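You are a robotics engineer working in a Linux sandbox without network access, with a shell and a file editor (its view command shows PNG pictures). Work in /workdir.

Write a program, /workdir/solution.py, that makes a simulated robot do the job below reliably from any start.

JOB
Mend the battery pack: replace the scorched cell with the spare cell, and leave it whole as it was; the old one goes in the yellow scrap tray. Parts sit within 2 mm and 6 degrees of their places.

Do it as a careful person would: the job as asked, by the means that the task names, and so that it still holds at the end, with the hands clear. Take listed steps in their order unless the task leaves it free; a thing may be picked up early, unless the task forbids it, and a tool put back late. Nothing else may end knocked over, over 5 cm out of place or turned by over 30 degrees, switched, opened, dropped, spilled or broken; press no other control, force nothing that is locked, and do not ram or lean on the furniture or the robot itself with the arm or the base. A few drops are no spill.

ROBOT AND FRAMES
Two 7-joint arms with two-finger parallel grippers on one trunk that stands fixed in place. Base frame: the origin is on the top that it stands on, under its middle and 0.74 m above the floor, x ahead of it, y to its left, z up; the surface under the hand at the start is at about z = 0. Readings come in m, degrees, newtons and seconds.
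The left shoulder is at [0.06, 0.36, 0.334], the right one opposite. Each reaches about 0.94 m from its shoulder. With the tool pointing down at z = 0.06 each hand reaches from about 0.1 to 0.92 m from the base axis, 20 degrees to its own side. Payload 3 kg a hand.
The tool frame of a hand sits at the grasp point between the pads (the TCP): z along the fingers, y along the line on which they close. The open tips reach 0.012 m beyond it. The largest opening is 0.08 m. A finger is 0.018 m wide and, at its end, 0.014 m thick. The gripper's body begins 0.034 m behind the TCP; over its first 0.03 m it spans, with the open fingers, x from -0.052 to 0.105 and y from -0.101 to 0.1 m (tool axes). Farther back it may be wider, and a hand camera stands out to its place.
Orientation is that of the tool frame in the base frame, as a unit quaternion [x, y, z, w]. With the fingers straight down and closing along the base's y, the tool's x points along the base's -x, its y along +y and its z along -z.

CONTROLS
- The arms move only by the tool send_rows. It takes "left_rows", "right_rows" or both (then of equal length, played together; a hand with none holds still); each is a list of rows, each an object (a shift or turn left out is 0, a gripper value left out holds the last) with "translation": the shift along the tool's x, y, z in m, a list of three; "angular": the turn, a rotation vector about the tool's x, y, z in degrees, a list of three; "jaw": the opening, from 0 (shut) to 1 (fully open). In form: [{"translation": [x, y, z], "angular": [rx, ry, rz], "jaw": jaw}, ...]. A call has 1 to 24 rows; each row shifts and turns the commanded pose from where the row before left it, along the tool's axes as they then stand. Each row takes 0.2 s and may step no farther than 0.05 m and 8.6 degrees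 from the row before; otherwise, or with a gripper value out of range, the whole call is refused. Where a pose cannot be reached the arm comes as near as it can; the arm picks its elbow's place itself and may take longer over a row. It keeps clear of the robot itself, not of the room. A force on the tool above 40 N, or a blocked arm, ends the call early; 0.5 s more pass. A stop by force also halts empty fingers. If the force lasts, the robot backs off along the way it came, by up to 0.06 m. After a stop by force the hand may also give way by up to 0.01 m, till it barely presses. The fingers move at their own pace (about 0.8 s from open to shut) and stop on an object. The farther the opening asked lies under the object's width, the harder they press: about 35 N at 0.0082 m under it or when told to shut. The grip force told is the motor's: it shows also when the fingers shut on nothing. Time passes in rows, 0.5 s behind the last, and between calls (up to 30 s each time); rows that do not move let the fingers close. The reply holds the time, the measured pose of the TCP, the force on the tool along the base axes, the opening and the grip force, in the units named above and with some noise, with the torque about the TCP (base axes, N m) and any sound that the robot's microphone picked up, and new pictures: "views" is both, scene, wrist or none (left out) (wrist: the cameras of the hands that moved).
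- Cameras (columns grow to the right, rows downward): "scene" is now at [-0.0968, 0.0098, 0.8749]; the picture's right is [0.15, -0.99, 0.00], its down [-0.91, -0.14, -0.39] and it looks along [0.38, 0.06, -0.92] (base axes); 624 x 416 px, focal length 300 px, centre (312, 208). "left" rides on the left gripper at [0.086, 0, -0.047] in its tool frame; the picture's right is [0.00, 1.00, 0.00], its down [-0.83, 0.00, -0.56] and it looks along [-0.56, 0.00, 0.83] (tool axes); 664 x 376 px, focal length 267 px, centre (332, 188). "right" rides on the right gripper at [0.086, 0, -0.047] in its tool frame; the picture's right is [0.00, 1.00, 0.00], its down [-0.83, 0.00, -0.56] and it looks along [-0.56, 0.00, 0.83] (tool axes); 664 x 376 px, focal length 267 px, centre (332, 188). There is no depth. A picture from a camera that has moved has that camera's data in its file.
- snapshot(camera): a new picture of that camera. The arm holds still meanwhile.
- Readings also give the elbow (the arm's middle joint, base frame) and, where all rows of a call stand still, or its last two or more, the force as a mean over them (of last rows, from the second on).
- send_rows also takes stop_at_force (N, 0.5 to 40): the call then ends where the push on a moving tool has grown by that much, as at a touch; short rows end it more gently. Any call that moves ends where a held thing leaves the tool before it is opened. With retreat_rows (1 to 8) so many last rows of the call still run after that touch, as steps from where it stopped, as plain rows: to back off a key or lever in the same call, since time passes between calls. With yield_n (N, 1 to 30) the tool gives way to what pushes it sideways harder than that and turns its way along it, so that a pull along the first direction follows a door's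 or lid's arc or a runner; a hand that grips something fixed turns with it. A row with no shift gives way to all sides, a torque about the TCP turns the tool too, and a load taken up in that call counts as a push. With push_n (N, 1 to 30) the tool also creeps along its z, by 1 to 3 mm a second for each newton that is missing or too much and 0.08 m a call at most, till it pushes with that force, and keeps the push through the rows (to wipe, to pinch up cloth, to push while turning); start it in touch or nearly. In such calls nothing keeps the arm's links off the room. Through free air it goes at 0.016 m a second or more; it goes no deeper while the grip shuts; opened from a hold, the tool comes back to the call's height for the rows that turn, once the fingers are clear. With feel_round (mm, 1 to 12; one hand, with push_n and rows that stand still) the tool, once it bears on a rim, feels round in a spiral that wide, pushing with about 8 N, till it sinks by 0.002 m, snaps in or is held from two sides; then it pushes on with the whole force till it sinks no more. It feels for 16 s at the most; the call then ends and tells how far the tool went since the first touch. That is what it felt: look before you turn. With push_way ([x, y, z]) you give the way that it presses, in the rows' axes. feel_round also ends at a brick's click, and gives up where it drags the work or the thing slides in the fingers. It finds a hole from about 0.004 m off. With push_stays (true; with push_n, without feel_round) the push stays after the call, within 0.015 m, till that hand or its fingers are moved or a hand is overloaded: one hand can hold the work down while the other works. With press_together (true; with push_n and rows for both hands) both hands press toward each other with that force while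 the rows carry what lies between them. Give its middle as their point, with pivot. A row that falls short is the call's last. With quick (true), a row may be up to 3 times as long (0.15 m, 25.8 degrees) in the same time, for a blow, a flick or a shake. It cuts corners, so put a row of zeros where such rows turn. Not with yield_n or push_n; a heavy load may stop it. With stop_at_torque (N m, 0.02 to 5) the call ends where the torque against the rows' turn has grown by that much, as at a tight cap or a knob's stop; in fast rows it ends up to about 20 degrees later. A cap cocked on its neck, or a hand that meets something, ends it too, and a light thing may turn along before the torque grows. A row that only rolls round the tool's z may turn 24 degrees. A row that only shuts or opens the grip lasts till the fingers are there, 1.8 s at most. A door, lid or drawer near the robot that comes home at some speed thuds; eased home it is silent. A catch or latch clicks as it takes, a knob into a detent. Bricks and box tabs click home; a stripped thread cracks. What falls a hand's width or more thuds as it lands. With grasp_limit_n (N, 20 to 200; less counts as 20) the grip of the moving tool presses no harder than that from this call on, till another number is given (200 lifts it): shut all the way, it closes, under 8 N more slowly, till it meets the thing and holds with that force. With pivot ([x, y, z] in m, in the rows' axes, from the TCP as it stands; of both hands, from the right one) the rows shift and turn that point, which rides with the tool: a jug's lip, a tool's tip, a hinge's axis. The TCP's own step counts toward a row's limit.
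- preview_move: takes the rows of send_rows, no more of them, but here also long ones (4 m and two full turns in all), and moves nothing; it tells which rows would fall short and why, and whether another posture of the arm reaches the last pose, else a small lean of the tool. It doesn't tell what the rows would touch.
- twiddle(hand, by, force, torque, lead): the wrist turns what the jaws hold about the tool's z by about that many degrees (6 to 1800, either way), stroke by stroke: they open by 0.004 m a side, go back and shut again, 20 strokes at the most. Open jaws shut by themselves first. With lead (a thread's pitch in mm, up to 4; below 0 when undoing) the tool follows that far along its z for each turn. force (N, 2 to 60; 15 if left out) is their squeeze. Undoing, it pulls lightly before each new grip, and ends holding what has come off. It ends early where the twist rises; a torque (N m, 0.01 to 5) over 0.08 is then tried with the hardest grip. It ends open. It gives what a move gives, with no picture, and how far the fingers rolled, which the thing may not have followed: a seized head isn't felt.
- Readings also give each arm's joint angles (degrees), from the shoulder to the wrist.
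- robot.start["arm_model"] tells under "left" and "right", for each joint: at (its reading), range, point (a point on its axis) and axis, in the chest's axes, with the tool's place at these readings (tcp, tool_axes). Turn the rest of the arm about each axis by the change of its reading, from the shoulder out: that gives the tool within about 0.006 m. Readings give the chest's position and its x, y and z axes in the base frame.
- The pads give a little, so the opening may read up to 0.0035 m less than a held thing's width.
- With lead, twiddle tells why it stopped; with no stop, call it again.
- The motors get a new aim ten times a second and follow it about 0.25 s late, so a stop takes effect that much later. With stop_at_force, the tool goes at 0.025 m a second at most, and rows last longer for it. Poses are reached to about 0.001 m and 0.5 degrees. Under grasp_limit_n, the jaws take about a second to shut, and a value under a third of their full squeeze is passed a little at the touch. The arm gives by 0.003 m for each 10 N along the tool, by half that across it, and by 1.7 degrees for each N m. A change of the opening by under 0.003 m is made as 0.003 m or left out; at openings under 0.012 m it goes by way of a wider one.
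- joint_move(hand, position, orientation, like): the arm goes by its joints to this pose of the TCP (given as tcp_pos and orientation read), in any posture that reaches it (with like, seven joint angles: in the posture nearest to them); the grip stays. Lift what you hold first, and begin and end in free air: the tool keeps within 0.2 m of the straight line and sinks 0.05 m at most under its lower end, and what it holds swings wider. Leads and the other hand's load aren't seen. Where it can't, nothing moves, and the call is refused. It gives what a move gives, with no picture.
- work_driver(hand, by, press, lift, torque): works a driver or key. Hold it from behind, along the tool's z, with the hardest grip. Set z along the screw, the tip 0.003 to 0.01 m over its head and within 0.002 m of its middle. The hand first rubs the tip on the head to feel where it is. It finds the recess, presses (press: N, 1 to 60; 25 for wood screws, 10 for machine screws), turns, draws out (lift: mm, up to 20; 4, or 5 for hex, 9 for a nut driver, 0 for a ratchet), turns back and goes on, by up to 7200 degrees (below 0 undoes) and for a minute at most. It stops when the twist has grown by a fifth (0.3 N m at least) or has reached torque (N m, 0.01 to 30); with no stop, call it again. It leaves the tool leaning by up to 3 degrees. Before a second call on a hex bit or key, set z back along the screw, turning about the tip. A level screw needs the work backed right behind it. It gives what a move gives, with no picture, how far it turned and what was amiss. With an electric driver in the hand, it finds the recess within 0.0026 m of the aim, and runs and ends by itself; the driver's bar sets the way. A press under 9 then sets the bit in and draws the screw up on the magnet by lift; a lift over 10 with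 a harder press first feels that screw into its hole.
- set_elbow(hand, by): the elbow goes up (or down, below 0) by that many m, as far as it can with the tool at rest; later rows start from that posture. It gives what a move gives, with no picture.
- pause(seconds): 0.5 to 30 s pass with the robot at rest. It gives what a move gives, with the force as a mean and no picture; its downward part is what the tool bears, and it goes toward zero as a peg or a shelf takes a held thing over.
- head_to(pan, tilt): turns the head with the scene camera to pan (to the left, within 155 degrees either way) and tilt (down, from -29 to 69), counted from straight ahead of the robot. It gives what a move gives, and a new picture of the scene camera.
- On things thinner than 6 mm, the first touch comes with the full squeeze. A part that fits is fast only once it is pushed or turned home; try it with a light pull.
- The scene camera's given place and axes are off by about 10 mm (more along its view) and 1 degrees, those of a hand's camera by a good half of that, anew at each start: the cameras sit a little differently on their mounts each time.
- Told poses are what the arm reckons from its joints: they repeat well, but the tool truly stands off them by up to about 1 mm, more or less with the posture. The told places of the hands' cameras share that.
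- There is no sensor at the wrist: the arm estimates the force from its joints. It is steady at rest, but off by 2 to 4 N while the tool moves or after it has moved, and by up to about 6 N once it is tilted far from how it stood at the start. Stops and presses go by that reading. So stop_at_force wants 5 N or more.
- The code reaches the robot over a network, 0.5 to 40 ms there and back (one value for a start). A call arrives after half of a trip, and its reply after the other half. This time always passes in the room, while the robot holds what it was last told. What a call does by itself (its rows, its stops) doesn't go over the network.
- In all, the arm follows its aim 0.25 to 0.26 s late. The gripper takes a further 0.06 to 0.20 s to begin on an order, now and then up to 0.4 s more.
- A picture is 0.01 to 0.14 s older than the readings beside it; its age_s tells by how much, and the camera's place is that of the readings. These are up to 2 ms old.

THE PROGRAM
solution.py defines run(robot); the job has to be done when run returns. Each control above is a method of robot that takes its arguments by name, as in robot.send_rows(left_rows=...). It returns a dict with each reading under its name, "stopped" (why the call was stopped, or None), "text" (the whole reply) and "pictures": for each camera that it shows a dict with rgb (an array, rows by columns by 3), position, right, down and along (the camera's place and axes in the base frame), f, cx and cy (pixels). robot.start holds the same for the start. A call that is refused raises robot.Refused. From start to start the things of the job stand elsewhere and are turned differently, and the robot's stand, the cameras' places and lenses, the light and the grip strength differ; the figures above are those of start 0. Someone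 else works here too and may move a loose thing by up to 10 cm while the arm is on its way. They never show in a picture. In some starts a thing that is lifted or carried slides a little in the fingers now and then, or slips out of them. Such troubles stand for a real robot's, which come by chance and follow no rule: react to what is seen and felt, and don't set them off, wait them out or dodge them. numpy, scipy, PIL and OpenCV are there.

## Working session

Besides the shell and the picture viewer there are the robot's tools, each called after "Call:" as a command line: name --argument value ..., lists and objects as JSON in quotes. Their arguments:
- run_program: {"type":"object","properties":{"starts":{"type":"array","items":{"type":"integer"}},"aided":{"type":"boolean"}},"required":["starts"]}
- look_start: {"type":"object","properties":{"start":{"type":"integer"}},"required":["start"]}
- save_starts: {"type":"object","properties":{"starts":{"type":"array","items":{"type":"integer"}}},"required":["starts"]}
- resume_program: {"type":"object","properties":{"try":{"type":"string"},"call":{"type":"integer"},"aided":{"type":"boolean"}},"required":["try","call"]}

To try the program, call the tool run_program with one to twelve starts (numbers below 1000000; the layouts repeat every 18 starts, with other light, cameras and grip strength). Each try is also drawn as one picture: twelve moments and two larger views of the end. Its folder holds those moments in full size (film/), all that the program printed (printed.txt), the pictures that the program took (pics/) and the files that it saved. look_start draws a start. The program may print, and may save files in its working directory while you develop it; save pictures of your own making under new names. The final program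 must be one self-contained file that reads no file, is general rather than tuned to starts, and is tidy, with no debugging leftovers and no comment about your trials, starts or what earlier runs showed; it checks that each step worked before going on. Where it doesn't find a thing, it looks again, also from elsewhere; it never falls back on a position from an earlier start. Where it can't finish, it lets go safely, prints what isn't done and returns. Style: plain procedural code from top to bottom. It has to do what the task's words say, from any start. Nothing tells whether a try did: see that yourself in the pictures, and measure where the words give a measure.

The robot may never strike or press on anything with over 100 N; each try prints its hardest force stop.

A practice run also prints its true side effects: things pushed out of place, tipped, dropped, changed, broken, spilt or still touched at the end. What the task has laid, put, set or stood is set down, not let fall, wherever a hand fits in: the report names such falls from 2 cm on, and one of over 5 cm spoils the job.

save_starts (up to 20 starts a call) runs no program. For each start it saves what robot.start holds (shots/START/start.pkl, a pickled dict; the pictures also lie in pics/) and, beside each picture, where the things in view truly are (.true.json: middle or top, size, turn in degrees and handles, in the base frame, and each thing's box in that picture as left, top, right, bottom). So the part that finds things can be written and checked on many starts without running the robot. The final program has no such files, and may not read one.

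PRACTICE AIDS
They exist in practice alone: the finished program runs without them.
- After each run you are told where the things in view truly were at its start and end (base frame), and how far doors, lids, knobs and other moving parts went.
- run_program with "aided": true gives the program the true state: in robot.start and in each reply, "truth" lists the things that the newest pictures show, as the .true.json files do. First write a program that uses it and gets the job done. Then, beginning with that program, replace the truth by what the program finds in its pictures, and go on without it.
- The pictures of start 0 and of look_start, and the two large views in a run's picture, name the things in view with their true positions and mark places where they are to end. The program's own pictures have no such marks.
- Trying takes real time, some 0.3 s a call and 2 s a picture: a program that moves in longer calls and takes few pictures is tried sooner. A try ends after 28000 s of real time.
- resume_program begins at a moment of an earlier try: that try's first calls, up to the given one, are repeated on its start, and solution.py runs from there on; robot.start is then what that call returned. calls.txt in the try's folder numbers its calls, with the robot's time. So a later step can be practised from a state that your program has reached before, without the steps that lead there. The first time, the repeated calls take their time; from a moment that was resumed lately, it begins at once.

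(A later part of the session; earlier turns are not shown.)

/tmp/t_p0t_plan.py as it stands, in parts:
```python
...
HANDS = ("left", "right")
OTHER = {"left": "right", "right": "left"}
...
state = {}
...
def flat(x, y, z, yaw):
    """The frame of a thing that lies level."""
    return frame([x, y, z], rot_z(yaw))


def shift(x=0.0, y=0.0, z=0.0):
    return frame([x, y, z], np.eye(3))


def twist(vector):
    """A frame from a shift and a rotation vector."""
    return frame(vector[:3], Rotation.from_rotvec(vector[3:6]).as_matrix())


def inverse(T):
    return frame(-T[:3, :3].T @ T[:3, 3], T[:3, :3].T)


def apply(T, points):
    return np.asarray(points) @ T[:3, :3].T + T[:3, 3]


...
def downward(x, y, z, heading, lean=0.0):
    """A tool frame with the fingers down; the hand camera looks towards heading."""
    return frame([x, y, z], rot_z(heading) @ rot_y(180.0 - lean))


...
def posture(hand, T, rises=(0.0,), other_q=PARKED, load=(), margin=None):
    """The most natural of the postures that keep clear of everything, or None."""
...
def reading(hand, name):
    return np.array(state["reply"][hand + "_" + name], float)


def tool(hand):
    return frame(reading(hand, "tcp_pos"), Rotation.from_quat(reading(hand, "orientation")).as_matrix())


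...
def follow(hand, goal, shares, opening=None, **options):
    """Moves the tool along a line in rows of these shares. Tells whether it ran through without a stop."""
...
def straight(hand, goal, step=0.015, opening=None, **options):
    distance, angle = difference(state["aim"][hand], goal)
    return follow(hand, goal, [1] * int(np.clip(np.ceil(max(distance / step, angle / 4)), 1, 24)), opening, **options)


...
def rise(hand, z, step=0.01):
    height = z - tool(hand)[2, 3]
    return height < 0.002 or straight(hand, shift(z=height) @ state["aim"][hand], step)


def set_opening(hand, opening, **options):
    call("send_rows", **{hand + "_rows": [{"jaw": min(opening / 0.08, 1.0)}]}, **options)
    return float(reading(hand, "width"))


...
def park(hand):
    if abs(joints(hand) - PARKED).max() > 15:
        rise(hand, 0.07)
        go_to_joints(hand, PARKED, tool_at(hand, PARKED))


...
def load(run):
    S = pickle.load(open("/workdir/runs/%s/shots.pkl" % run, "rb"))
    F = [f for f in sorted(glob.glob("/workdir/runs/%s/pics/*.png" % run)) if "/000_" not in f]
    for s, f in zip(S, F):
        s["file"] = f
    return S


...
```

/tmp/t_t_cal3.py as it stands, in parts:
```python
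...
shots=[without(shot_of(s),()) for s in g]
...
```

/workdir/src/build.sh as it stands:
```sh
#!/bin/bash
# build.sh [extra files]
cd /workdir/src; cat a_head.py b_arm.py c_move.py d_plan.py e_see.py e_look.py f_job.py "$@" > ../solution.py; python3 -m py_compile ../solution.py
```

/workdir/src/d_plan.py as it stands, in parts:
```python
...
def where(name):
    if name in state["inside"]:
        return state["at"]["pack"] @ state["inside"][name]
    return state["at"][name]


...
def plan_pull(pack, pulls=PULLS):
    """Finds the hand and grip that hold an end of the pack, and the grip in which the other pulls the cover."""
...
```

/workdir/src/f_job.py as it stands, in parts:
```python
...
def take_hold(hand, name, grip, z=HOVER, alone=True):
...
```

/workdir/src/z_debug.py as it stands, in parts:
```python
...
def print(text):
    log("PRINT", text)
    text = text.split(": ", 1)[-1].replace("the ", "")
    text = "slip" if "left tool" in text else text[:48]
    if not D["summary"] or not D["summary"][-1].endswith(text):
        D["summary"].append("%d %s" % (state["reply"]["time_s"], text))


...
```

```bash
cd /workdir/src; tail -3 ../runs/034_start94/calls.txt; cat > x_re3.py <<'EOF'

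import pickle
def run(robot):
    state.clear()
    S = pickle.load(open("/workdir/runs/034_start94/shots.pkl", "rb"))
    state.update(S[-1]["state"])
    state.update(robot=robot, reply=robot.start, chance=np.random.default_rng(0), margin=0.003)
    state["aim"] = {hand: tool(hand) for hand in HANDS}
    K = where("pack")
    def say(tag):
        R = K[:3, :3].T
        print(tag, "P", (R @ reading(puller, "force")).round(0), (R @ reading(puller, "ft_torque")).round(1), "H", (R @ reading(holder, "force")).round(0), (R @ reading(holder, "ft_torque")).round(1), state["latched"], state["reply"]["stopped"] or "")
    if MODE == "near":
        plan = None
        for p in ((0.04, 25, 10), (0.035, 25, 10), (0.03, 25, 10), (0.03, 20, 10), (0.022, 14, 10)):
            plan = plan or plan_pull(K, [p])
            print(p, plan is not None)
        holder, hold, pull = plan
        puller = OTHER[holder]
        take_hold(holder, "pack", hold)
        take_hold(puller, "pack", pull, 0.065, False)
        print(apply(inverse(K), tool(holder)[:3, 3]), apply(inverse(K), tool(puller)[:3, 3]))
        base, hb = state["aim"][puller], state["aim"][holder]
        follow(holder, shift(z=-0.011) @ hb, [1] * 5); say("down")
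        for i in range(1, 9):
            follow(puller, shift(z=0.002 * i) @ base, [1, 1]); say("pull%d %.4f" % (i, tool(puller)[2, 3]))
            if not state["latched"]:
                return
        straight(puller, base, 0.003)
        straight(holder, hb, 0.003)
        for h in (puller, holder):
            set_opening(h, 0.046); rise(h, 0.085); park(h)
    for holder in HANDS:
        puller = OTHER[holder]
        end = flat(0, 0, 0, 0 if holder == "right" else 180)
        hold, pull = end @ downward(0.12, 0, 0.022, 180), end @ downward(-0.1085, 0, 0.024, 0)
        if posture(holder, K @ hold, (0, 0.06)) is not None and posture(puller, K @ pull, (0, 0.06)) is not None:
            break
    take_hold(holder, "pack", hold)
    take_hold(puller, "pack", pull, 0.065, False)
    K = where("pack") @ end
    print(apply(inverse(K), tool(holder)[:3, 3]), apply(inverse(K), tool(puller)[:3, 3]))
    base, hb = state["aim"][puller], state["aim"][holder]
    follow(holder, shift(z=-0.003) @ hb, [1] * 3); say("down")
    at = (-0.1085, 0, 0.022)
    for i in range(1, 9):
        follow(puller, K @ shift(*at) @ twist(np.array([0, 0, 0, 0, -np.radians(2 * i), 0])) @ inverse(K @ shift(*at)) @ base, [1, 1]); say("pitch%d" % i)
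        if not state["latched"]:
            return
MODE = "near"
EOF
./build.sh x_re3.py
```

```text
264 443.4 s send_rows
265 443.4 s snapshot
266 446.5 s joint_move
```

Call:
resume_program --try "034_start94" --call 266

```text
start 94: the program crashed; ended at 512 s after 47 calls; force stops 0; side effects: pk shell is still touched; picture: runs/037_start94/film.png
truly, at the start (base frame, m): battery pack shell middle [0.278, 0.081, 0.016], turned -96.0 degrees; spare cell middle [0.165, -0.091, 0.009], turned 15.0 degrees; pack cover middle [0.278, 0.081, 0.02], turned -96.0 degrees; scrap top [0.209, 0.307, 0.004], turned -97.0 degrees; leaflet middle [0.514, 0.077, 0.133], turned -93.0 degrees; spare cell rest middle [0.278, -0.115, 0.003], turned -90.0 degrees; yellow scrap tray middle [0.209, 0.307, 0.013], turned -97.0 degrees
truly, at the end (base frame, m): battery pack shell middle [0.277, 0.079, 0.016], turned -95.0 degrees; pack cover middle [0.278, 0.079, 0.02], turned -95.0 degrees; scorched cell middle [0.208, 0.286, 0.013], turned -156.0 degrees; scrap top [0.209, 0.307, 0.004], turned -97.0 degrees; spare cell rest middle [0.278, -0.115, 0.003], turned -90.0 degrees; leaflet middle [0.514, 0.077, 0.133], turned -93.0 degrees; yellow scrap tray middle [0.209, 0.307, 0.013], turned -97.0 degrees
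(0.04, 25, 10) False
(0.035, 25, 10) False
(0.03, 25, 10) False
(0.03, 20, 10) True
(0.022, 14, 10) True
[ 0.12461978 -0.00079188  0.022     ] [ 3.25201514e-02 -7.89724686e-05  2.49000000e-02]
down P [-0. -1.  2.] [-0.3  0.  -0. ] H [ 4. -4. 31.] [-0.3 -0.2  0.1] True 
pull1 0.0251 P [-2. -0.  1.] [-0.2  0.1  0. ] H [ 5. -4. 32.] [-0.3 -0.1  0.1] True 
pull2 0.0261 P [-6. -1. -4.] [-0.1 -0.1  0.1] H [-0. -2. 17.] [-0.1  0.3  0. ] True 
pull3 0.0279 P [ 0.  1. -9.] [-0.1 -0.2  0.1] H [ 5. -2. 29.] [-0.1  0.2  0.2] True 
pull4 0.0286 P [  1.   1. -12.] [-0.1  0.2  0. ] H [ 4. -1. 28.] [-0.   0.2  0.1] True 
pull5 0.0314 P [  1.   1. -13.] [ 0.   0.3 -0.1] H [ 4. -1. 27.] [-0.   0.3  0.1] True 
pull6 0.0335 P [  1.   2. -12.] [-0.1  0.4 -0. ] H [ 5. -0. 28.] [0.  0.3 0.1] True 
pull7 0.0359 P [  2.   2. -13.] [-0.1  0.2  0.1] H [ 4. -0. 27.] [0.  0.2 0.1] True 
pull8 0.0378 P [  3.   2. -13.] [-0.1  0.2  0. ] H [ 3. -0. 27.] [-0.   0.2  0.1] True 
Traceback (most recent call last):
  File "solution.py", line 1725, in run
    take_hold(puller, "pack", pull, 0.065, False)
    ~~~~~~~~~^^^^^^^^^^^^^^^^^^^^^^^^^^^^^^^^^^^^
  File "solution.py", line 1275, in take_hold
    hover(hand, name, grip, z, alone)
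    ~~~~~^^^^^^^^^^^^^^^^^^^^^^^^^^^^
  File "solution.py", line 1266, in hover
    travel(hand, at_height(grasp, z), z - grasp[2, 3], alone=alone)
    ~~~~~~^^^^^^^^^^^^^^^^^^^^^^^^^^^^^^^^^^^^^^^^^^^^^^^^^^^^^^^^^
  File "solution.py", line 421, in travel
    raise Trouble("the %s hand cannot reach its next place" % hand)
<run_path>.Trouble: the left hand cannot reach its next place
```

```bash
cd /workdir; ls; ls src; cat src/build.sh 2>/dev/null || cat build.sh; wc -l src/*.py; ls runs | tail -20
```

```text
__pycache__
base.py
kin.py
main.py
montage.py
pics
rot.py
runs
shots
solution.py
src
start0
t1.py
t2.py
t3.py
tri.py
v
a_head.py
b_arm.py
build.sh
c_move.py
d_plan.py
e_look.py
e_see.py
e_stub.py
ed.py
f_job.py
old
par.sh
t.sh
t_b.py
t_c.py
t_cal.py
t_cal2.py
t_cal3.py
t_cv.py
t_data.py
t_h.py
t_ih.py
t_l.py
t_m.py
t_map.py
t_o.py
t_park.py
t_plan.py
t_r.py
t_reach.py
t_reach2.py
t_res.py
t_w.py
t_x.py
t_y.py
t_z.py
x_drag.py
x_play.py
x_pull.py
x_re.py
x_re2.py
x_re3.py
x_set.py
x_skew.py
x_yplay.py
z_debug.py
z_drop.py
#!/bin/bash
# build.sh [extra files]
cd /workdir/src; cat a_head.py b_arm.py c_move.py d_plan.py e_see.py e_look.py f_job.py "$@" > ../solution.py; python3 -m py_compile ../solution.py
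    87 src/a_head.py
   131 src/b_arm.py
   210 src/c_move.py
   244 src/d_plan.py
   226 src/e_look.py
   334 src/e_see.py
   119 src/e_stub.py
     4 src/ed.py
   453 src/f_job.py
    16 src/t_b.py
    22 src/t_c.py
    16 src/t_cal.py
    23 src/t_cal2.py
     8 src/t_cal3.py
     9 src/t_cv.py
   162 src/t_data.py
    23 src/t_h.py
    22 src/t_ih.py
    24 src/t_l.py
     1 src/t_m.py
    16 src/t_map.py
    18 src/t_o.py
     9 src/t_park.py
    26 src/t_plan.py
     7 src/t_r.py
    13 src/t_reach.py
    14 src/t_reach2.py
    19 src/t_res.py
    43 src/t_w.py
    46 src/t_x.py
    19 src/t_y.py
    10 src/t_z.py
    33 src/x_drag.py
    34 src/x_play.py
    11 src/x_pull.py
    24 src/x_re.py
    40 src/x_re2.py
    50 src/x_re3.py
    40 src/x_set.py
    30 src/x_skew.py
    34 src/x_yplay.py
   175 src/z_debug.py
    53 src/z_drop.py
  2898 total
031_start82
031_start83
031_start85
031_start86
031_start87
031_start93
031_start95
032_start85
033_start85
034_start90
034_start91
034_start92
034_start93
034_start94
034_start96
034_start97
034_start98
035_start92
036_start92
037_start94
```

```bash
cd /workdir/src; cat a_head.py b_arm.py c_move.py
```

```text
"""Mend the battery pack: cover off, board off, swap the scorched cell, board and cover back on."""
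import contextlib
import re

import cv2
import numpy as np
from scipy import ndimage
from scipy.optimize import least_squares
from scipy.sparse.csgraph import dijkstra
from scipy.spatial import ConvexHull, cKDTree
from scipy.spatial.transform import Rotation

HANDS = ("left", "right")
OTHER = {"left": "right", "right": "left"}
UP = np.array([0.0, 0.0, 1.0])
state = {}


class Trouble(Exception):
    """A step that did not work."""


# ---------------------------------------------------------------- geometry

def rot_z(degrees):
    c, s = np.cos(np.radians(degrees)), np.sin(np.radians(degrees))
    o = np.zeros_like(c)
    return np.stack([c, -s, o, s, c, o, o, o, o + 1], -1).reshape(np.shape(c) + (3, 3))


def rot_y(degrees):
    c, s = np.cos(np.radians(degrees)), np.sin(np.radians(degrees))
    o = np.zeros_like(c)
    return np.stack([c, o, s, o, o + 1, o, -s, o, c], -1).reshape(np.shape(c) + (3, 3))


def frame(position, axes):
    T = np.eye(4)
    T[:3, :3], T[:3, 3] = axes, position
    return T


def flat(x, y, z, yaw):
    """The frame of a thing that lies level."""
    return frame([x, y, z], rot_z(yaw))


def shift(x=0.0, y=0.0, z=0.0):
    return frame([x, y, z], np.eye(3))


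def twist(vector):
    """A frame from a shift and a rotation vector."""
    return frame(vector[:3], Rotation.from_rotvec(vector[3:6]).as_matrix())


def inverse(T):
    return frame(-T[:3, :3].T @ T[:3, 3], T[:3, :3].T)


def apply(T, points):
    return np.asarray(points) @ T[:3, :3].T + T[:3, 3]


def yaw_of(T):
    return np.degrees(np.arctan2(T[1, 1], T[0, 1])) - 90.0


def wrap(degrees):
    return (degrees + 180.0) % 360.0 - 180.0


def difference(A, B):
    """Distance (m) and angle (degrees) between two frames."""
    turn = Rotation.from_matrix(A[:3, :3].T @ B[:3, :3]).magnitude()
    return np.linalg.norm(A[:3, 3] - B[:3, 3]), np.degrees(turn)


def downward(x, y, z, heading, lean=0.0):
    """A tool frame with the fingers down; the hand camera looks towards heading."""
    return frame([x, y, z], rot_z(heading) @ rot_y(180.0 - lean))


def at_height(T, z):
    return shift(z=z - T[2, 3]) @ T


# ---------------------------------------------------------------- the arms' shape and reach
# The right arm is modelled; the left one is its mirror image.

MIRROR = {"right": np.array([1.0, 1.0, 1.0]), "left": np.array([1.0, -1.0, 1.0])}
SHOULDER = np.array([0.06, -0.36, 0.334])
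UPPER_ARM = np.array([0.0825, 0.0, 0.316])
FOREARM = np.array([-0.0825, 0.0, 0.384])
WRIST = np.array([-0.088, 0.0, 0.207])
LIMITS = np.array([[-164, 164], [-99, 99], [-164, 164], [6, 174], [-164, 164], [-33, 179], [-203, 113]])
SWIVELS = np.concatenate([np.arange(-4, 4.1, 0.5), np.arange(6, 51, 2.0), -np.arange(6, 51, 2.0)])
LINK_BALLS = [np.array(balls) for balls in (
    [(0, -0.065, 0, 0.062), (0, 0.065, 0, 0.062), (0, 0.03, -0.08, 0.065), (0, -0.03, -0.08, 0.06)],
    [(0, 0, 0.08, 0.07), (0, 0, 0.15, 0.062), (0.015, 0, 0.22, 0.066)],
    [(0, 0.055, 0, 0.06), (0, -0.055, 0, 0.06), (-0.05, 0, 0.06, 0.066), (-0.0825, 0, 0.13, 0.06),
     (-0.0825, 0, 0.19, 0.06)],
    [(0, 0.05, -0.15, 0.05), (0, 0.085, -0.1, 0.04), (0, 0.088, -0.05, 0.042), (0, 0.08, 0, 0.05)],
    [(0, 0.005, 0, 0.056), (-0.045, 0, 0, 0.056), (-0.088, 0, -0.04, 0.047), (-0.088, 0, 0.01, 0.049),
     (-0.088, 0, 0.06, 0.049)],
    [(0, -0.075, -0.066, 0.035), (0, -0.04, -0.066, 0.035), (0, 0.04, -0.066, 0.035), (0, 0.075, -0.066, 0.035),
     (0, 0, -0.115, 0.049), (-0.022, 0, -0.062, 0.033), (0.045, 0, -0.075, 0.02), (0.09, 0, -0.056, 0.022),
     (0, -0.035, -0.01, 0.022), (0, 0.035, -0.01, 0.022)])]
RADII = np.concatenate([balls[:, 3] for balls in LINK_BALLS])
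LINK = np.concatenate([[i] * len(balls) for i, balls in enumerate(LINK_BALLS)])
FIXED_BALLS = np.array(
    [(0.06, side * 0.36, z, r) for side in (1, -1) for z, r in ((0.03, 0.11), (0.1, 0.104), (0.18, 0.1))]
    + [(-0.02, side * y, 0.04, 0.075) for side in (1, -1) for y in (0.33, 0.39)]
    + [(0, 0, 0.02, 0.056), (0, 0, 0.07, 0.04), (0.05, 0.012, 0.098, 0.024), (0.05, -0.012, 0.098, 0.024),
       (0.015, 0, 0.1, 0.034)]
    + [(-0.18 * (z - 0.11), 0, z, 0.024) for z in np.arange(0.14, 0.85, 0.035)])
WALLS = np.array([0.72, 0.61])
NEIGHBOUR = np.array([0.4, -0.47, 0.28])
LEAFLET_HALF_WIDTH, LEAFLET_HEIGHT, LEAFLET_SLOPE = 0.21, 0.265, np.radians(62.0)
PARKED = np.array([20.0, -25.0, -24.0, 124.0, -10.0, 79.0, -2.0])


def link_frames(q):
    q = np.asarray(q, float)
    r1 = rot_z(q[..., 0])
    r3 = r1 @ rot_y(q[..., 1]) @ rot_z(q[..., 2])
    r4 = r3 @ rot_y(q[..., 3])
    r5 = r4 @ rot_z(q[..., 4])
    r6 = r5 @ rot_y(q[..., 5])
    elbow = SHOULDER + r3 @ UPPER_ARM
    wrist = elbow + r4 @ FOREARM
    shoulder = np.broadcast_to(SHOULDER, elbow.shape)
    return [(shoulder, r1), (shoulder, r3), (elbow, r4), (wrist, r5), (wrist, r6),
            (wrist + r6 @ WRIST, r6 @ rot_z(q[..., 6]))]


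def tool_at(hand, q):
    position, axes = link_frames(q)[-1]
    m = MIRROR[hand]
    return frame(position * m, axes * m * m[:, None])


def arm_balls(hand, q):
    balls = [p[..., None, :] + b[:, :3] @ np.swapaxes(axes, -1, -2) for (p, axes), b in zip(link_frames(q), LINK_BALLS)]
    return np.concatenate(balls, -2) * MIRROR[hand]


def postures(hand, T, rises=(0.0,)):
    """Sets of joint angles, the most natural first, that reach the tool frame raised by each of the rises."""
    m = MIRROR[hand]
    position, axes = T[:3, 3] * m, T[:3, :3] * m * m[:, None]
    out = position - WRIST[2] * axes[:, 2] - SHOULDER
    middle = wrap(np.degrees(np.arctan2(out[1], out[0])) - yaw_of(axes) + 45.0) - 45.0
    q7 = middle + SWIVELS[:, None] + np.zeros(len(rises))
    r6 = axes @ rot_z(-q7)
    reach = position + np.outer(rises, UP) - r6 @ WRIST - SHOULDER
    a, b = np.linalg.norm(UPPER_ARM), np.linalg.norm(FOREARM)
    bend = ((reach ** 2).sum(-1) - a * a - b * b) / (2 * a * b)
    q4 = np.degrees(np.arccos(np.clip(bend, -1, 1)) + np.arctan2(UPPER_ARM[0], UPPER_ARM[2])
                    - np.arctan2(FOREARM[0], FOREARM[2]))
    x4, _, z4 = np.moveaxis(rot_y(-q4) @ UPPER_ARM + FOREARM, -1, 0)
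    x6, y6, z6 = np.einsum("nkji,nkj->ink", r6, reach)
    q5 = np.degrees(np.arcsin(np.clip(-y6 / x4, -1, 1)))
    q6 = wrap(np.degrees(np.arctan2(x4 * np.cos(np.radians(q5)), z4) - np.arctan2(x6, z6)))
    r3 = r6 @ rot_y(-q6) @ rot_z(-q5) @ rot_y(-q4)
    sign = np.where(r3[..., 2, 0] <= 0, 1.0, -1.0)
    q2 = sign * np.degrees(np.arccos(np.clip(r3[..., 2, 2], -1, 1)))
    q1 = np.degrees(np.arctan2(sign * r3[..., 1, 2], sign * r3[..., 0, 2]))
    q3 = np.degrees(np.arctan2(sign * r3[..., 2, 1], -sign * r3[..., 2, 0]))
    q = np.stack([q1, q2, q3, q4, q5, q6, q7], -1)
    spare = np.minimum(q - LIMITS[:, 0], LIMITS[:, 1] - q)
    good = ((abs(bend) < 0.97) & (abs(q5) < 45) & (abs(q3) < np.maximum(45, 70 - 2 * abs(q2)))
            & (spare.min(-1) > 4) & (q4 + 0.15 * abs(q5) < 170)).all(-1)
    awkward = ((q3 / 30) ** 2 + (q5 / 30) ** 2 + (np.clip(7 - spare, 0, None) ** 2).sum(-1) / 4).sum(-1)
    return q[good][np.argsort(awkward[good])]


def ball_gap(A, a_radii, B, b_radii):
    distance = np.linalg.norm(A[..., :, None, :] - B[..., None, :, :], axis=-1)
    return (distance - a_radii[:, None] - b_radii).min((-1, -2))


def room_gap(balls, radii):
    """Gap to the leaflet's stand, the walls and the robot's fixed parts."""
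    beside = np.linalg.norm(np.clip((balls - NEIGHBOUR) * [-1, 1, 1], 0, None), axis=-1)
    gap = np.minimum((WALLS - balls[..., :2]).min(-1), beside)
    if state.get("leaflet") is not None:
        x, y, z = np.moveaxis(apply(inverse(state["leaflet"]), balls), -1, 0)
        face = z * np.cos(LEAFLET_SLOPE) - y * np.sin(LEAFLET_SLOPE)
        outside = np.maximum(face, np.maximum(abs(x) - LEAFLET_HALF_WIDTH, z - LEAFLET_HEIGHT))
        gap = np.minimum(gap, outside - (0.003 if len(state["calibrated"]) == 2 else 0.018))
    return np.minimum((gap - radii).min(-1), ball_gap(balls, radii, FIXED_BALLS[:, :3], FIXED_BALLS[:, 3]))


def clearance(hand, q, other_q=PARKED, load=()):
    """The least gap round the arm at these joint angles; load is from where to where along x a held thing reaches."""
    balls = arm_balls(hand, q)
    outer, radii = balls[..., LINK >= 2, :], RADII[LINK >= 2]
    far, far_radii = balls[..., LINK >= 4, :], RADII[LINK >= 4]
    if load:
        position, axes = link_frames(q)[-1]
        line = np.outer(np.linspace(*load, 7), [1, 0, 0]) + [0, 0, 0.008]
        held = (position[..., None, :] + line @ np.swapaxes(axes, -1, -2)) * MIRROR[hand]
        outer, radii = np.concatenate([outer, held], -2), np.append(radii, [0.022] * 7)
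    gap = np.minimum(room_gap(outer, radii), ball_gap(outer, radii, arm_balls(OTHER[hand], other_q), RADII))
    return np.minimum(gap, ball_gap(far, far_radii, balls[..., LINK <= 1, :], RADII[LINK <= 1]) + 0.01)


def posture(hand, T, rises=(0.0,), other_q=PARKED, load=(), margin=None):
    """The most natural of the postures that keep clear of everything, or None."""
    q = postures(hand, T, rises)
    for some in (q[:1], q[1::3]):
        if len(some):
            clear = clearance(hand, some, other_q, load).min(-1) > (margin or state["margin"])
            if clear.any():
                return some[clear][0]
    return None


# ---------------------------------------------------------------- moving

def call(name, **arguments):
    reply = getattr(state["robot"], name)(**arguments)
    if "left_tcp_pos" in reply:
        state["reply"] = reply
    for sound in re.findall("pop|snap", " ".join(re.findall("heard.*", reply["text"]))):
        state["latched"] = sound == "snap"
    return reply


def reading(hand, name):
    return np.array(state["reply"][hand + "_" + name], float)


def tool(hand):
    return frame(reading(hand, "tcp_pos"), Rotation.from_quat(reading(hand, "orientation")).as_matrix())


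def joints(hand):
    return reading(hand, "joint angles")


def follow(hand, goal, shares, opening=None, **options):
    """Moves the tool along a line in rows of these shares. Tells whether it ran through without a stop."""
    start = state["aim"][hand]
    way = goal[:3, 3] - start[:3, 3]
    turn = Rotation.from_matrix(start[:3, :3].T @ goal[:3, :3]).as_rotvec()
    rows, done = [], 0.0
    for share in np.array(shares) / np.sum(shares):
        axes = start[:3, :3] @ Rotation.from_rotvec(turn * done).as_matrix()
        rows.append({"translation": (axes.T @ way * share).tolist(), "angular": np.degrees(turn * share).tolist()})
        if opening is not None:
            rows[-1]["jaw"] = opening / 0.08
        done += share
    reply = call("send_rows", **{hand + "_rows": rows}, **options)
    short = bool(reply["stopped"]) or "out of reach" in reply["text"]
    state["aim"][hand] = tool(hand) if short else goal
    return not short


def straight(hand, goal, step=0.015, opening=None, **options):
    distance, angle = difference(state["aim"][hand], goal)
    return follow(hand, goal, [1] * int(np.clip(np.ceil(max(distance / step, angle / 4)), 1, 24)), opening, **options)


def settle(hand, goal):
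    """Moves the tool along a line, and makes sure that it is there."""
    straight(hand, goal, 0.01)
    distance, angle = difference(tool(hand), goal)
    if state["reply"]["stopped"] or distance > 0.003 or angle > 2:
        raise Trouble("the %s hand does not reach its place" % hand)


def feel(hand, goal, force=7.0, step=0.002):
    """Moves the tool, ever more slowly, till it is at the goal or touches. Returns how far from the goal it is then.

    The force reading is unsteady in motion, so an early stop counts as a touch only when it comes again."""
    for _ in range(2):
        way = max(difference(state["aim"][hand], goal)[0] - 0.002, 0.0005)
        count = min(int(np.ceil(way / step)), 21)
        if follow(hand, goal, [way / count] * count + [0.001, 0.0005, 0.0005], stop_at_force=force):
            return 0.0
        if difference(tool(hand), goal)[0] < 0.002:
            break
    return difference(tool(hand), goal)[0]


def rise(hand, z, step=0.01):
    height = z - tool(hand)[2, 3]
    return height < 0.002 or straight(hand, shift(z=height) @ state["aim"][hand], step)


def set_opening(hand, opening, **options):
    call("send_rows", **{hand + "_rows": [{"jaw": min(opening / 0.08, 1.0)}]}, **options)
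    return float(reading(hand, "width"))


def legs(hand, start, end, load, depth=0):
    """Splits a move by the joints until the tool keeps its height on each leg."""
    A, B, M = tool_at(hand, start), tool_at(hand, end), tool_at(hand, (start + end) / 2)
    low, high = sorted((A[2, 3], B[2, 3]))
    if depth > 2 or (M[2, 3] > min(low, 0.1) - 0.004 and (not load or M[2, 3] < high + 0.008)):
        return [end]
    middle = postures(hand, at_height(M, (low + high) / 2))[:, 0]
    if not len(middle):
        return [end]
    middle = middle[np.argmin(np.linalg.norm(middle - (start + end) / 2, axis=1))]
    return legs(hand, start, middle, load, depth + 1) + legs(hand, middle, end, load, depth + 1)


def load_gaps(hand, q, load, points):
    """For each point on the table, how near the held thing comes to it at these joint angles, seen from above."""
    position, axes = link_frames(q)[-1]
    line = (position[:, None] + np.linspace(*load, 9)[:, None] * axes[:, None, :, 0]) * MIRROR[hand]
    return cKDTree(line[..., :2].reshape(-1, 2)).query(points[:, :2])[0]


def clear_legs(hand, start, end, other_q, load, wish, shunned):
    """The legs of a direct move, or None where it comes too near something, sags or passes over shunned points."""
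    path = [start] + legs(hand, start, end, load)
    fine = np.vstack([np.linspace(p, q, 4 + int(abs(q - p).max() / 3)) for p, q in zip(path, path[1:])])
    if len(shunned) and load_gaps(hand, fine, load, shunned).min() < 0.025:
        return None
    z = link_frames(fine)[-1][0][:, 2]
    gap = clearance(hand, fine, other_q, load)
    gone = np.cumsum(np.append(0, abs(np.diff(fine, axis=0)).max(1)))
    need = np.minimum(wish, np.minimum(gap[0] + wish * gone / 60, gap[-1] + wish * (gone[-1] - gone) / 60) - 0.003)
    return path[1:] if z.min() > min(z[0], z[-1], 0.1) - 0.007 and (gap > need).all() else None


def waypoints(hand, start, end, other_q, load):
    """Postures in open space round the way from start to end."""
    chance, found = state["chance"], []
    A, B = tool_at(hand, start), tool_at(hand, end)
    for _ in range(300):
        place, turn = np.clip(chance.uniform(-0.5, 1.5, 2), 0, 1)
        x, y = A[:2, 3] + place * (B[:2, 3] - A[:2, 3]) + chance.normal(0, 0.08, 2)
        low = max(min(A[2, 3], B[2, 3]), 0.055)
        z = max(low, chance.choice([low, low, low, 0.15, 0.25, 0.36]))
        heading = yaw_of(tool_at(hand, start + turn * (end - start)))
        q = posture(hand, downward(x, y, z, heading), other_q=other_q, load=load, margin=0.03)
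        if q is not None:
            found.append(q[0])
    return found


def route(hand, start, end, other_q, load):
    """Joint angles to pass through on a clear way from start to end, or None. A load goes round things where it can."""
    things = ()
    if load:
        things = obstacles(state["held"][hand])
        things = things[load_gaps(hand, np.array([start, end]), load, things) > 0.04]
    path = clear_legs(hand, start, end, other_q, load, 0.02, things)
    if path is not None:
        return path
    nodes = np.array([start, end] + waypoints(hand, start, end, other_q, load))
    places = link_frames(nodes)[-1][0]
    for wish, shunned in ((0.02, things), (0.02, ()), (0.006, ()))[not load:]:
        cost = 0.1 + np.linalg.norm(places[:, None] - places, axis=-1) + abs(nodes[:, None] - nodes).max(-1) / 400
        cost += 5 * bool(load) * (places[:, 2] - places[:, 2].min())
        checked = {}
        while len(checked) < 400:
            length, before = dijkstra(cost, indices=0, return_predecessors=True)
            if np.isinf(length[1]):
                break
            chain = [1]
            while chain[0]:
                chain.insert(0, before[chain[0]])
            for edge in zip(chain, chain[1:]):
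                if edge not in checked:
                    checked[edge] = clear_legs(hand, nodes[edge[0]], nodes[edge[1]], other_q, load, wish, shunned)
                if checked[edge] is None:
                    cost[edge] = np.inf
                    break
            else:
                return [q for edge in zip(chain, chain[1:]) for q in checked[edge]]
    return None


def swing(hand, q, goal):
    """One leg of a move by the joints. Where that is refused, the tool goes by rows."""
    try:
        call("joint_move", hand=hand, position=goal[:3, 3].tolist(),
             orientation=Rotation.from_matrix(goal[:3, :3]).as_quat().tolist(), like=q.tolist())
        state["aim"][hand] = tool(hand) if state["reply"]["stopped"] else goal
    except state["robot"].Refused:
        for between in np.linspace(joints(hand), q, 2 + int(abs(q - joints(hand)).max() / 25))[1:-1]:
            if not straight(hand, tool_at(hand, between)):
                break
        else:
            straight(hand, goal)
    if state["reply"]["stopped"] or difference(tool(hand), goal)[0] > 0.01:
        raise Trouble("the %s arm did not get through (%s)" % (hand, state["reply"]["stopped"]))


def go_to_joints(hand, end, goal, load=()):
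    for _ in range(3):
        path = route(hand, joints(hand), end, joints(OTHER[hand]), load)
        if path is not None:
            for q in path[:-1]:
                swing(hand, q, tool_at(hand, q))
            return swing(hand, end, goal)
    raise Trouble("there is no clear way for the %s hand" % hand)


def park(hand):
    if abs(joints(hand) - PARKED).max() > 15:
        rise(hand, 0.07)
        go_to_joints(hand, PARKED, tool_at(hand, PARKED))


def travel(hand, goal, drop=0.0, load=(), alone=True):
    """Takes the tool through free air to the goal, in a posture that can then go down by drop."""
    if alone:
        park(OTHER[hand])
    for margin in MARGINS + (0.001,):
        end = posture(hand, goal, (0.0, -drop), joints(OTHER[hand]), load, margin)
        if end is not None:
            break
    else:
        raise Trouble("the %s hand cannot reach its next place" % hand)
    distance, angle = difference(tool(hand), goal)
    if distance > 0.1 or angle > 5 or abs(joints(hand) - end[0]).max() > 25:
        go_to_joints(hand, end[0], goal, load)
    elif not straight(hand, goal):
        if state["reply"]["stopped"]:
            raise Trouble("the %s arm did not get through (%s)" % (hand, state["reply"]["stopped"]))
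        go_to_joints(hand, end[0], goal, load)
```

```bash
cd /workdir/src; cat d_plan.py
```

```text
# ---------------------------------------------------------------- planning
# A thing's frame lies under its middle, with x along it (towards + or the red end) and z up.
# state["at"] holds the frames of loose things, state["inside"] the places of parts in the pack's frame.

HALF = {"pack": (0.13, 0.017), "cover": (0.1075, 0.017), "board": (0.075, 0.008), "spare": (0.032, 0.009),
        "scorched": (0.032, 0.009), "tray": (0.065, 0.0425)}
HEIGHT = {"pack": 0.031, "cover": 0.023, "board": 0.007, "spare": 0.018, "scorched": 0.018, "tray": 0.025}
GRIP_HEIGHT = {"pack": 0.015, "cover": 0.017, "board": 0.0132, "spare": 0.0155, "scorched": 0.0178}
CELLS, LONG = ("spare", "scorched"), ("pack", "cover")
BAYS = (-0.072, 0.0, 0.072)
CELL_SEAT, BOARD_SEAT, COVER_SEAT, TRAY_FLOOR = 0.003, 0.021, 0.008, 0.004
CAMERA = (0.086, 0.0, -0.047)
CARRY = 0.04
HOVER = 0.085
FINGER_ROOM = 0.0185
MARGINS = (0.028, 0.014, 0.008, 0.003)
STANDARDS = ((0.028, False), (0.014, False), (0.008, False), (0.014, True), (0.003, True))
PULLS = ((0.022, 14, 10), (0.012, 14, 0), (0.012, 8, 8), (0.0, 8, 0), (0.0, 0, 8), (0.0, 0, 0))


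def where(name):
    if name in state["inside"]:
        return state["at"]["pack"] @ state["inside"][name]
    return state["at"][name]


def corners(name, margin=0.0):
    a, b = np.add(HALF[name], margin)
    return [(x, y, z) for x in (-a, a) for y in (-b, b) for z in (-margin, HEIGHT[name] + margin)]


def spread(T, half, gap=0.006):
    """Points all over a thing's outline on the table."""
    x, y = (np.linspace(-h, h, int(2 * h / gap) + 2) for h in half)
    return apply(T, [(a, b, 0) for a in x for b in y])


def obstacles(*but):
    things = [spread(T, HALF[name]) for name, T in state["at"].items() if name not in but]
    return np.vstack(things + [state["clutter"]])


def room(T, half, points):
    """The distance from an outline to the nearest of the points."""
    outside = np.clip(abs(apply(inverse(T), points)[:, :2]) - half, 0, None)
    return np.hypot(*outside.T).min(initial=1.0)


def grips(name, exact):
    """Tool frames, in the thing's frame, in which to hold it; exact ones suit its place in the pack.

    The closed pack is held by its cover alone: fingers that pinch cover and shell together can spring the latch."""
    height = COVER_SEAT + 0.0145 if name == "pack" and "cover" in state["inside"] else GRIP_HEIGHT[name]
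    alongs = (0,) if not state["any grip"] else (0, 0.02, -0.02) if name in LONG else (0,) if exact else (0, 0.012, -0.012)
    leans = (0, 10, -15, -25) if not exact else (0, 10, -15) if name in LONG else (0,)
    found = [downward(along, 0, height + 0.0001 * abs(lean), heading, lean)
             for along in alongs for lean in leans for heading in (0, 180)]
    if name in CELLS and not exact:
        found += [downward(0, 0, height, heading) for heading in (90, -90)]
    return found


def skew_grips(name, T, exact):
    """Grips that stand at an angle to a thing on the table. The closing fingers turn it into line."""
    if not state["any grip"] or T[2, 3] > 0.002:
        return []
    points = obstacles(name)
    skews = [skew for skew in (20, -20, 40, -40)
             if all(room(T @ flat(0, 0, 0, skew * share), HALF[name], points) > 0.003 for share in (0.5, 1))]
    return [flat(0, 0, 0, skew) @ grip for skew in skews for grip in grips(name, exact) if grip[0, 3] == 0]


def skew_of(grip):
    return (yaw_of(grip) + 45) % 90 - 45


def in_line(grip):
    return flat(0, 0, 0, -skew_of(grip)) @ grip


def width_of(name, grip):
    return 2 * HALF[name][int(abs(grip[1, 1]) > 0.7)]


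def span_of(name, grip):
    """The least opening at which the fingers pass down on both sides of a thing."""
    skew = np.radians(abs(skew_of(grip)))
    return width_of(name, grip) / np.cos(skew) + 0.018 * np.tan(skew)


def load_of(name, grip):
    reach = apply(inverse(in_line(grip)), corners(name))[:, 0]
    return reach.min(), reach.max()


def lifted(grasp, grip):
    return at_height(grasp, CARRY + grip[2, 3])


def can_handle(hand, name, T, grip):
    """Whether a hand can come down on a thing at T in this grip, and lift it."""
    z = (T @ grip)[2, 3]
    return posture(hand, T @ grip, (0.0, CARRY - T[2, 3], HOVER - z), load=load_of(name, grip)) is not None


def finger_room(name, T, grip):
    """How much room there is for the fingers on the narrower side of a thing."""
    points, grasp = obstacles(name, "pack" if T[2, 3] > 0.002 else name), T @ grip
    x, y, _ = abs(apply(inverse(flat(*grasp[:3, 3], yaw_of(grasp))), points)).T
    return y[x < 0.012].min(initial=1.0) - span_of(name, grip) / 2


def side_view(hand, name, pack, grip, first=1):
    """A pose from which a hand that holds a part sees the pack beside it, or None."""
    over = apply(grip, CAMERA)[2]
    hidden = (HALF[name][1] + 0.003) * (CARRY + over) / (over - HEIGHT[name] - 0.003)
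    aside = max(0.065, hidden + HALF["pack"][1])
    for along, out in ((0.05, 0.0), (0.0, 0.0), (0.05, -0.008), (0.0, -0.008), (-0.06, 0.0)):
        for side in (first, -first):
            view = lifted(pack @ shift(np.sign(grip[0, 0]) * along, side * (aside + out)) @ grip, grip)
            if posture(hand, view, load=load_of(name, grip)) is not None:
                return view
    return None


def table_spots(name, near, gap=0.04):
    """Free places on the table for a thing; near ones and those in the open come first."""
    points = obstacles(name)
    places = np.array([(x, y, 0.06) for x in np.arange(0.13, 0.6, 0.02) for y in np.arange(-0.42, 0.5, 0.02)])
    hemmed_in = np.clip(0.15 - room_gap(places[:, None], np.zeros(1)), 0, None)
    costs = np.hypot(*(places - near[:3, 3])[:, :2].T) + 2 * hemmed_in
    spots = [(cost + 0.001 * abs(turn), x, y, turn) for cost, (x, y, _) in zip(costs, places)
             for turn in (0, 20, -20, 45, -45, 70, -70)]
    for _, x, y, turn in sorted(spots):
        T = flat(x, y, 0, yaw_of(near) + turn)
        if room(T, HALF[name], points) > gap:
            yield T


def tray_spots():
    places = [(along, turn) for turn in (0, 90, 30, -30, 60, -60) for along in (0, 0.018, -0.018)]
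    return [state["at"]["tray"] @ flat(along, 0, TRAY_FLOOR, turn + end) for along, turn in places for end in (0, 180)]


def holds_for(name, start, exact):
    """The hands and grips that can take a thing; those that have failed before come last."""
    hands = sorted(HANDS, key=lambda hand: np.linalg.norm(tool(hand)[:3, 3] - start[:3, 3]))
    options = [(hand, grip) for grip in grips(name, exact) + skew_grips(name, start, exact) for hand in hands
               if span_of(name, grip) < 0.074 and can_handle(hand, name, start, grip)]
    rooms = [min(finger_room(name, start, grip), 0.023) for _, grip in options]
    options = [option for option, free in zip(options, rooms) if free > max(rooms) - 0.002]
    return sorted(options, key=lambda option: state["failed"].count(kind_of(name, *option)))[:12]


def kind_of(name, hand, grip):
    return name, hand, round(yaw_of(grip) / 90) % 4


def plan_move(name, start, goals, into_pack=False, exact=True):
    """Finds a hand, a grip and the first of the goals to which that hand can take a thing, or None."""
    options = holds_for(name, start, exact)
    for goal in goals if options else ():
        for hand, grip in options:
            if can_handle(hand, name, goal, in_line(grip)):
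                if not into_pack or side_view(hand, name, state["at"]["pack"], in_line(grip)) is not None:
                    return hand, grip, goal
    return None


def best_plan(planner, failure=None, standards=STANDARDS):
    """Plans with a wide margin round the arms and a plain grip first, then with less."""
    for state["margin"], state["any grip"] in standards:
        plan = planner()
        if plan is not None:
            return plan
    if failure:
        raise Trouble(failure)
    return None


def plan_slide(name, other):
    """Finds a hand, a grip at an end of a long thing, and a place to which that can be slid away from another."""
    start = where(name)
    goal = start @ shift(y=-0.025 * np.sign(apply(inverse(start), where(other)[:3, 3])[1]))
    if name not in LONG or room(goal, HALF[name], obstacles(name, other)) < 0.003:
        return None
    ends = [downward(end * (HALF[name][0] - 0.009), 0, 0.02, heading, lean)
            for lean in (0, -15) for end in (1, -1) for heading in (0, 180)]
    for grip in ends:
        for hand in HANDS if finger_room(name, start, grip) > FINGER_ROOM else ():
            if all(posture(hand, T @ grip, (0.0, HOVER - 0.02)) is not None for T in (start, goal)):
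                return name, hand, grip, goal
    return None


def plan_pull(pack, pulls=PULLS):
    """Finds the hand and grip that hold an end of the pack, and the grip in which the other pulls the cover."""
    for along, hold_lean, pull_lean in pulls:
        for holder in HANDS:
            for end in (flat(0, 0, 0, 0), flat(0, 0, 0, 180)):
                hold = end @ downward(0.12 + 0.0001 * hold_lean, 0, 0.022, 180, hold_lean)
                pull = end @ downward(along, 0, COVER_SEAT + GRIP_HEIGHT["cover"], 0, pull_lean)
                holding = posture(holder, pack @ hold, (0.0, 0.03, HOVER - hold[2, 3]))
                if holding is None:
                    continue
                pulling = posture(OTHER[holder], pack @ pull, (0.0, 0.015, 0.04), holding[0])
                if pulling is not None and clearance(holder, holding, pulling[1]).min() > state["margin"]:
                    return holder, hold, pull
    return None


def workable(pack):
    """Whether the hands can do the rest of their work on the pack where it lies."""
    def served(name, place):
        return any(can_handle(hand, name, pack @ place, grip) and side_view(hand, name, pack, grip) is not None
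                   for hand in HANDS for grip in grips(name, True)[:2])
    bays = BAYS if state["bay"] is None else [state["bay"]]
    return (served("cover", shift(z=COVER_SEAT)) and all(served("spare", shift(bay, 0, CELL_SEAT)) for bay in bays)
            and ("cover" not in state["inside"] or plan_pull(pack) is not None))


def work_spots(near):
    """Places for the pack where it can be worked on, with room for the fingers round it and round the loose parts."""
    points = obstacles("pack")
    parts = [spread(T, HALF[name]) for name, T in state["at"].items() if name not in ("pack", "tray")]
    for T in table_spots("pack", near, 0.015):
        if (0.18 < T[0, 3] < 0.4 and abs(T[1, 3]) < 0.2 and room(T, (0.13, 0.05), points) > 0.003
                and all(room(T, HALF["pack"], part) > 0.035 for part in parts) and workable(T)):
            yield T


def calibration_views(hand):
    """Up to five tool poses that show the pack from several sides and heights."""
    steps, views = (0, 0.04, -0.04, 0.08, -0.08), []
    offsets = sorted(((x, y, z) for x in steps for y in steps for z in (0, 0.05)), key=np.linalg.norm)
    for heading, z, back in ((0, 0.11, 0.05), (90, 0.13, 0.0), (180, 0.11, 0.05), (270, 0.09, 0.0),
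                             (45, 0.16, 0.02), (225, 0.16, 0.02), (135, 0.13, 0.04), (315, 0.13, 0.04)):
        view = state["at"]["pack"] @ downward(0, 0, z, heading) @ shift(x=back)
        near = (shift(*offset) @ view for offset in offsets)
        views += [next((T for T in near if posture(hand, T, margin=MARGINS[0]) is not None), None)]
    views = [view for view in views if view is not None][:5]
    return sorted(views, key=lambda view: posture(hand, view, margin=MARGINS[0])[0, 6])
```

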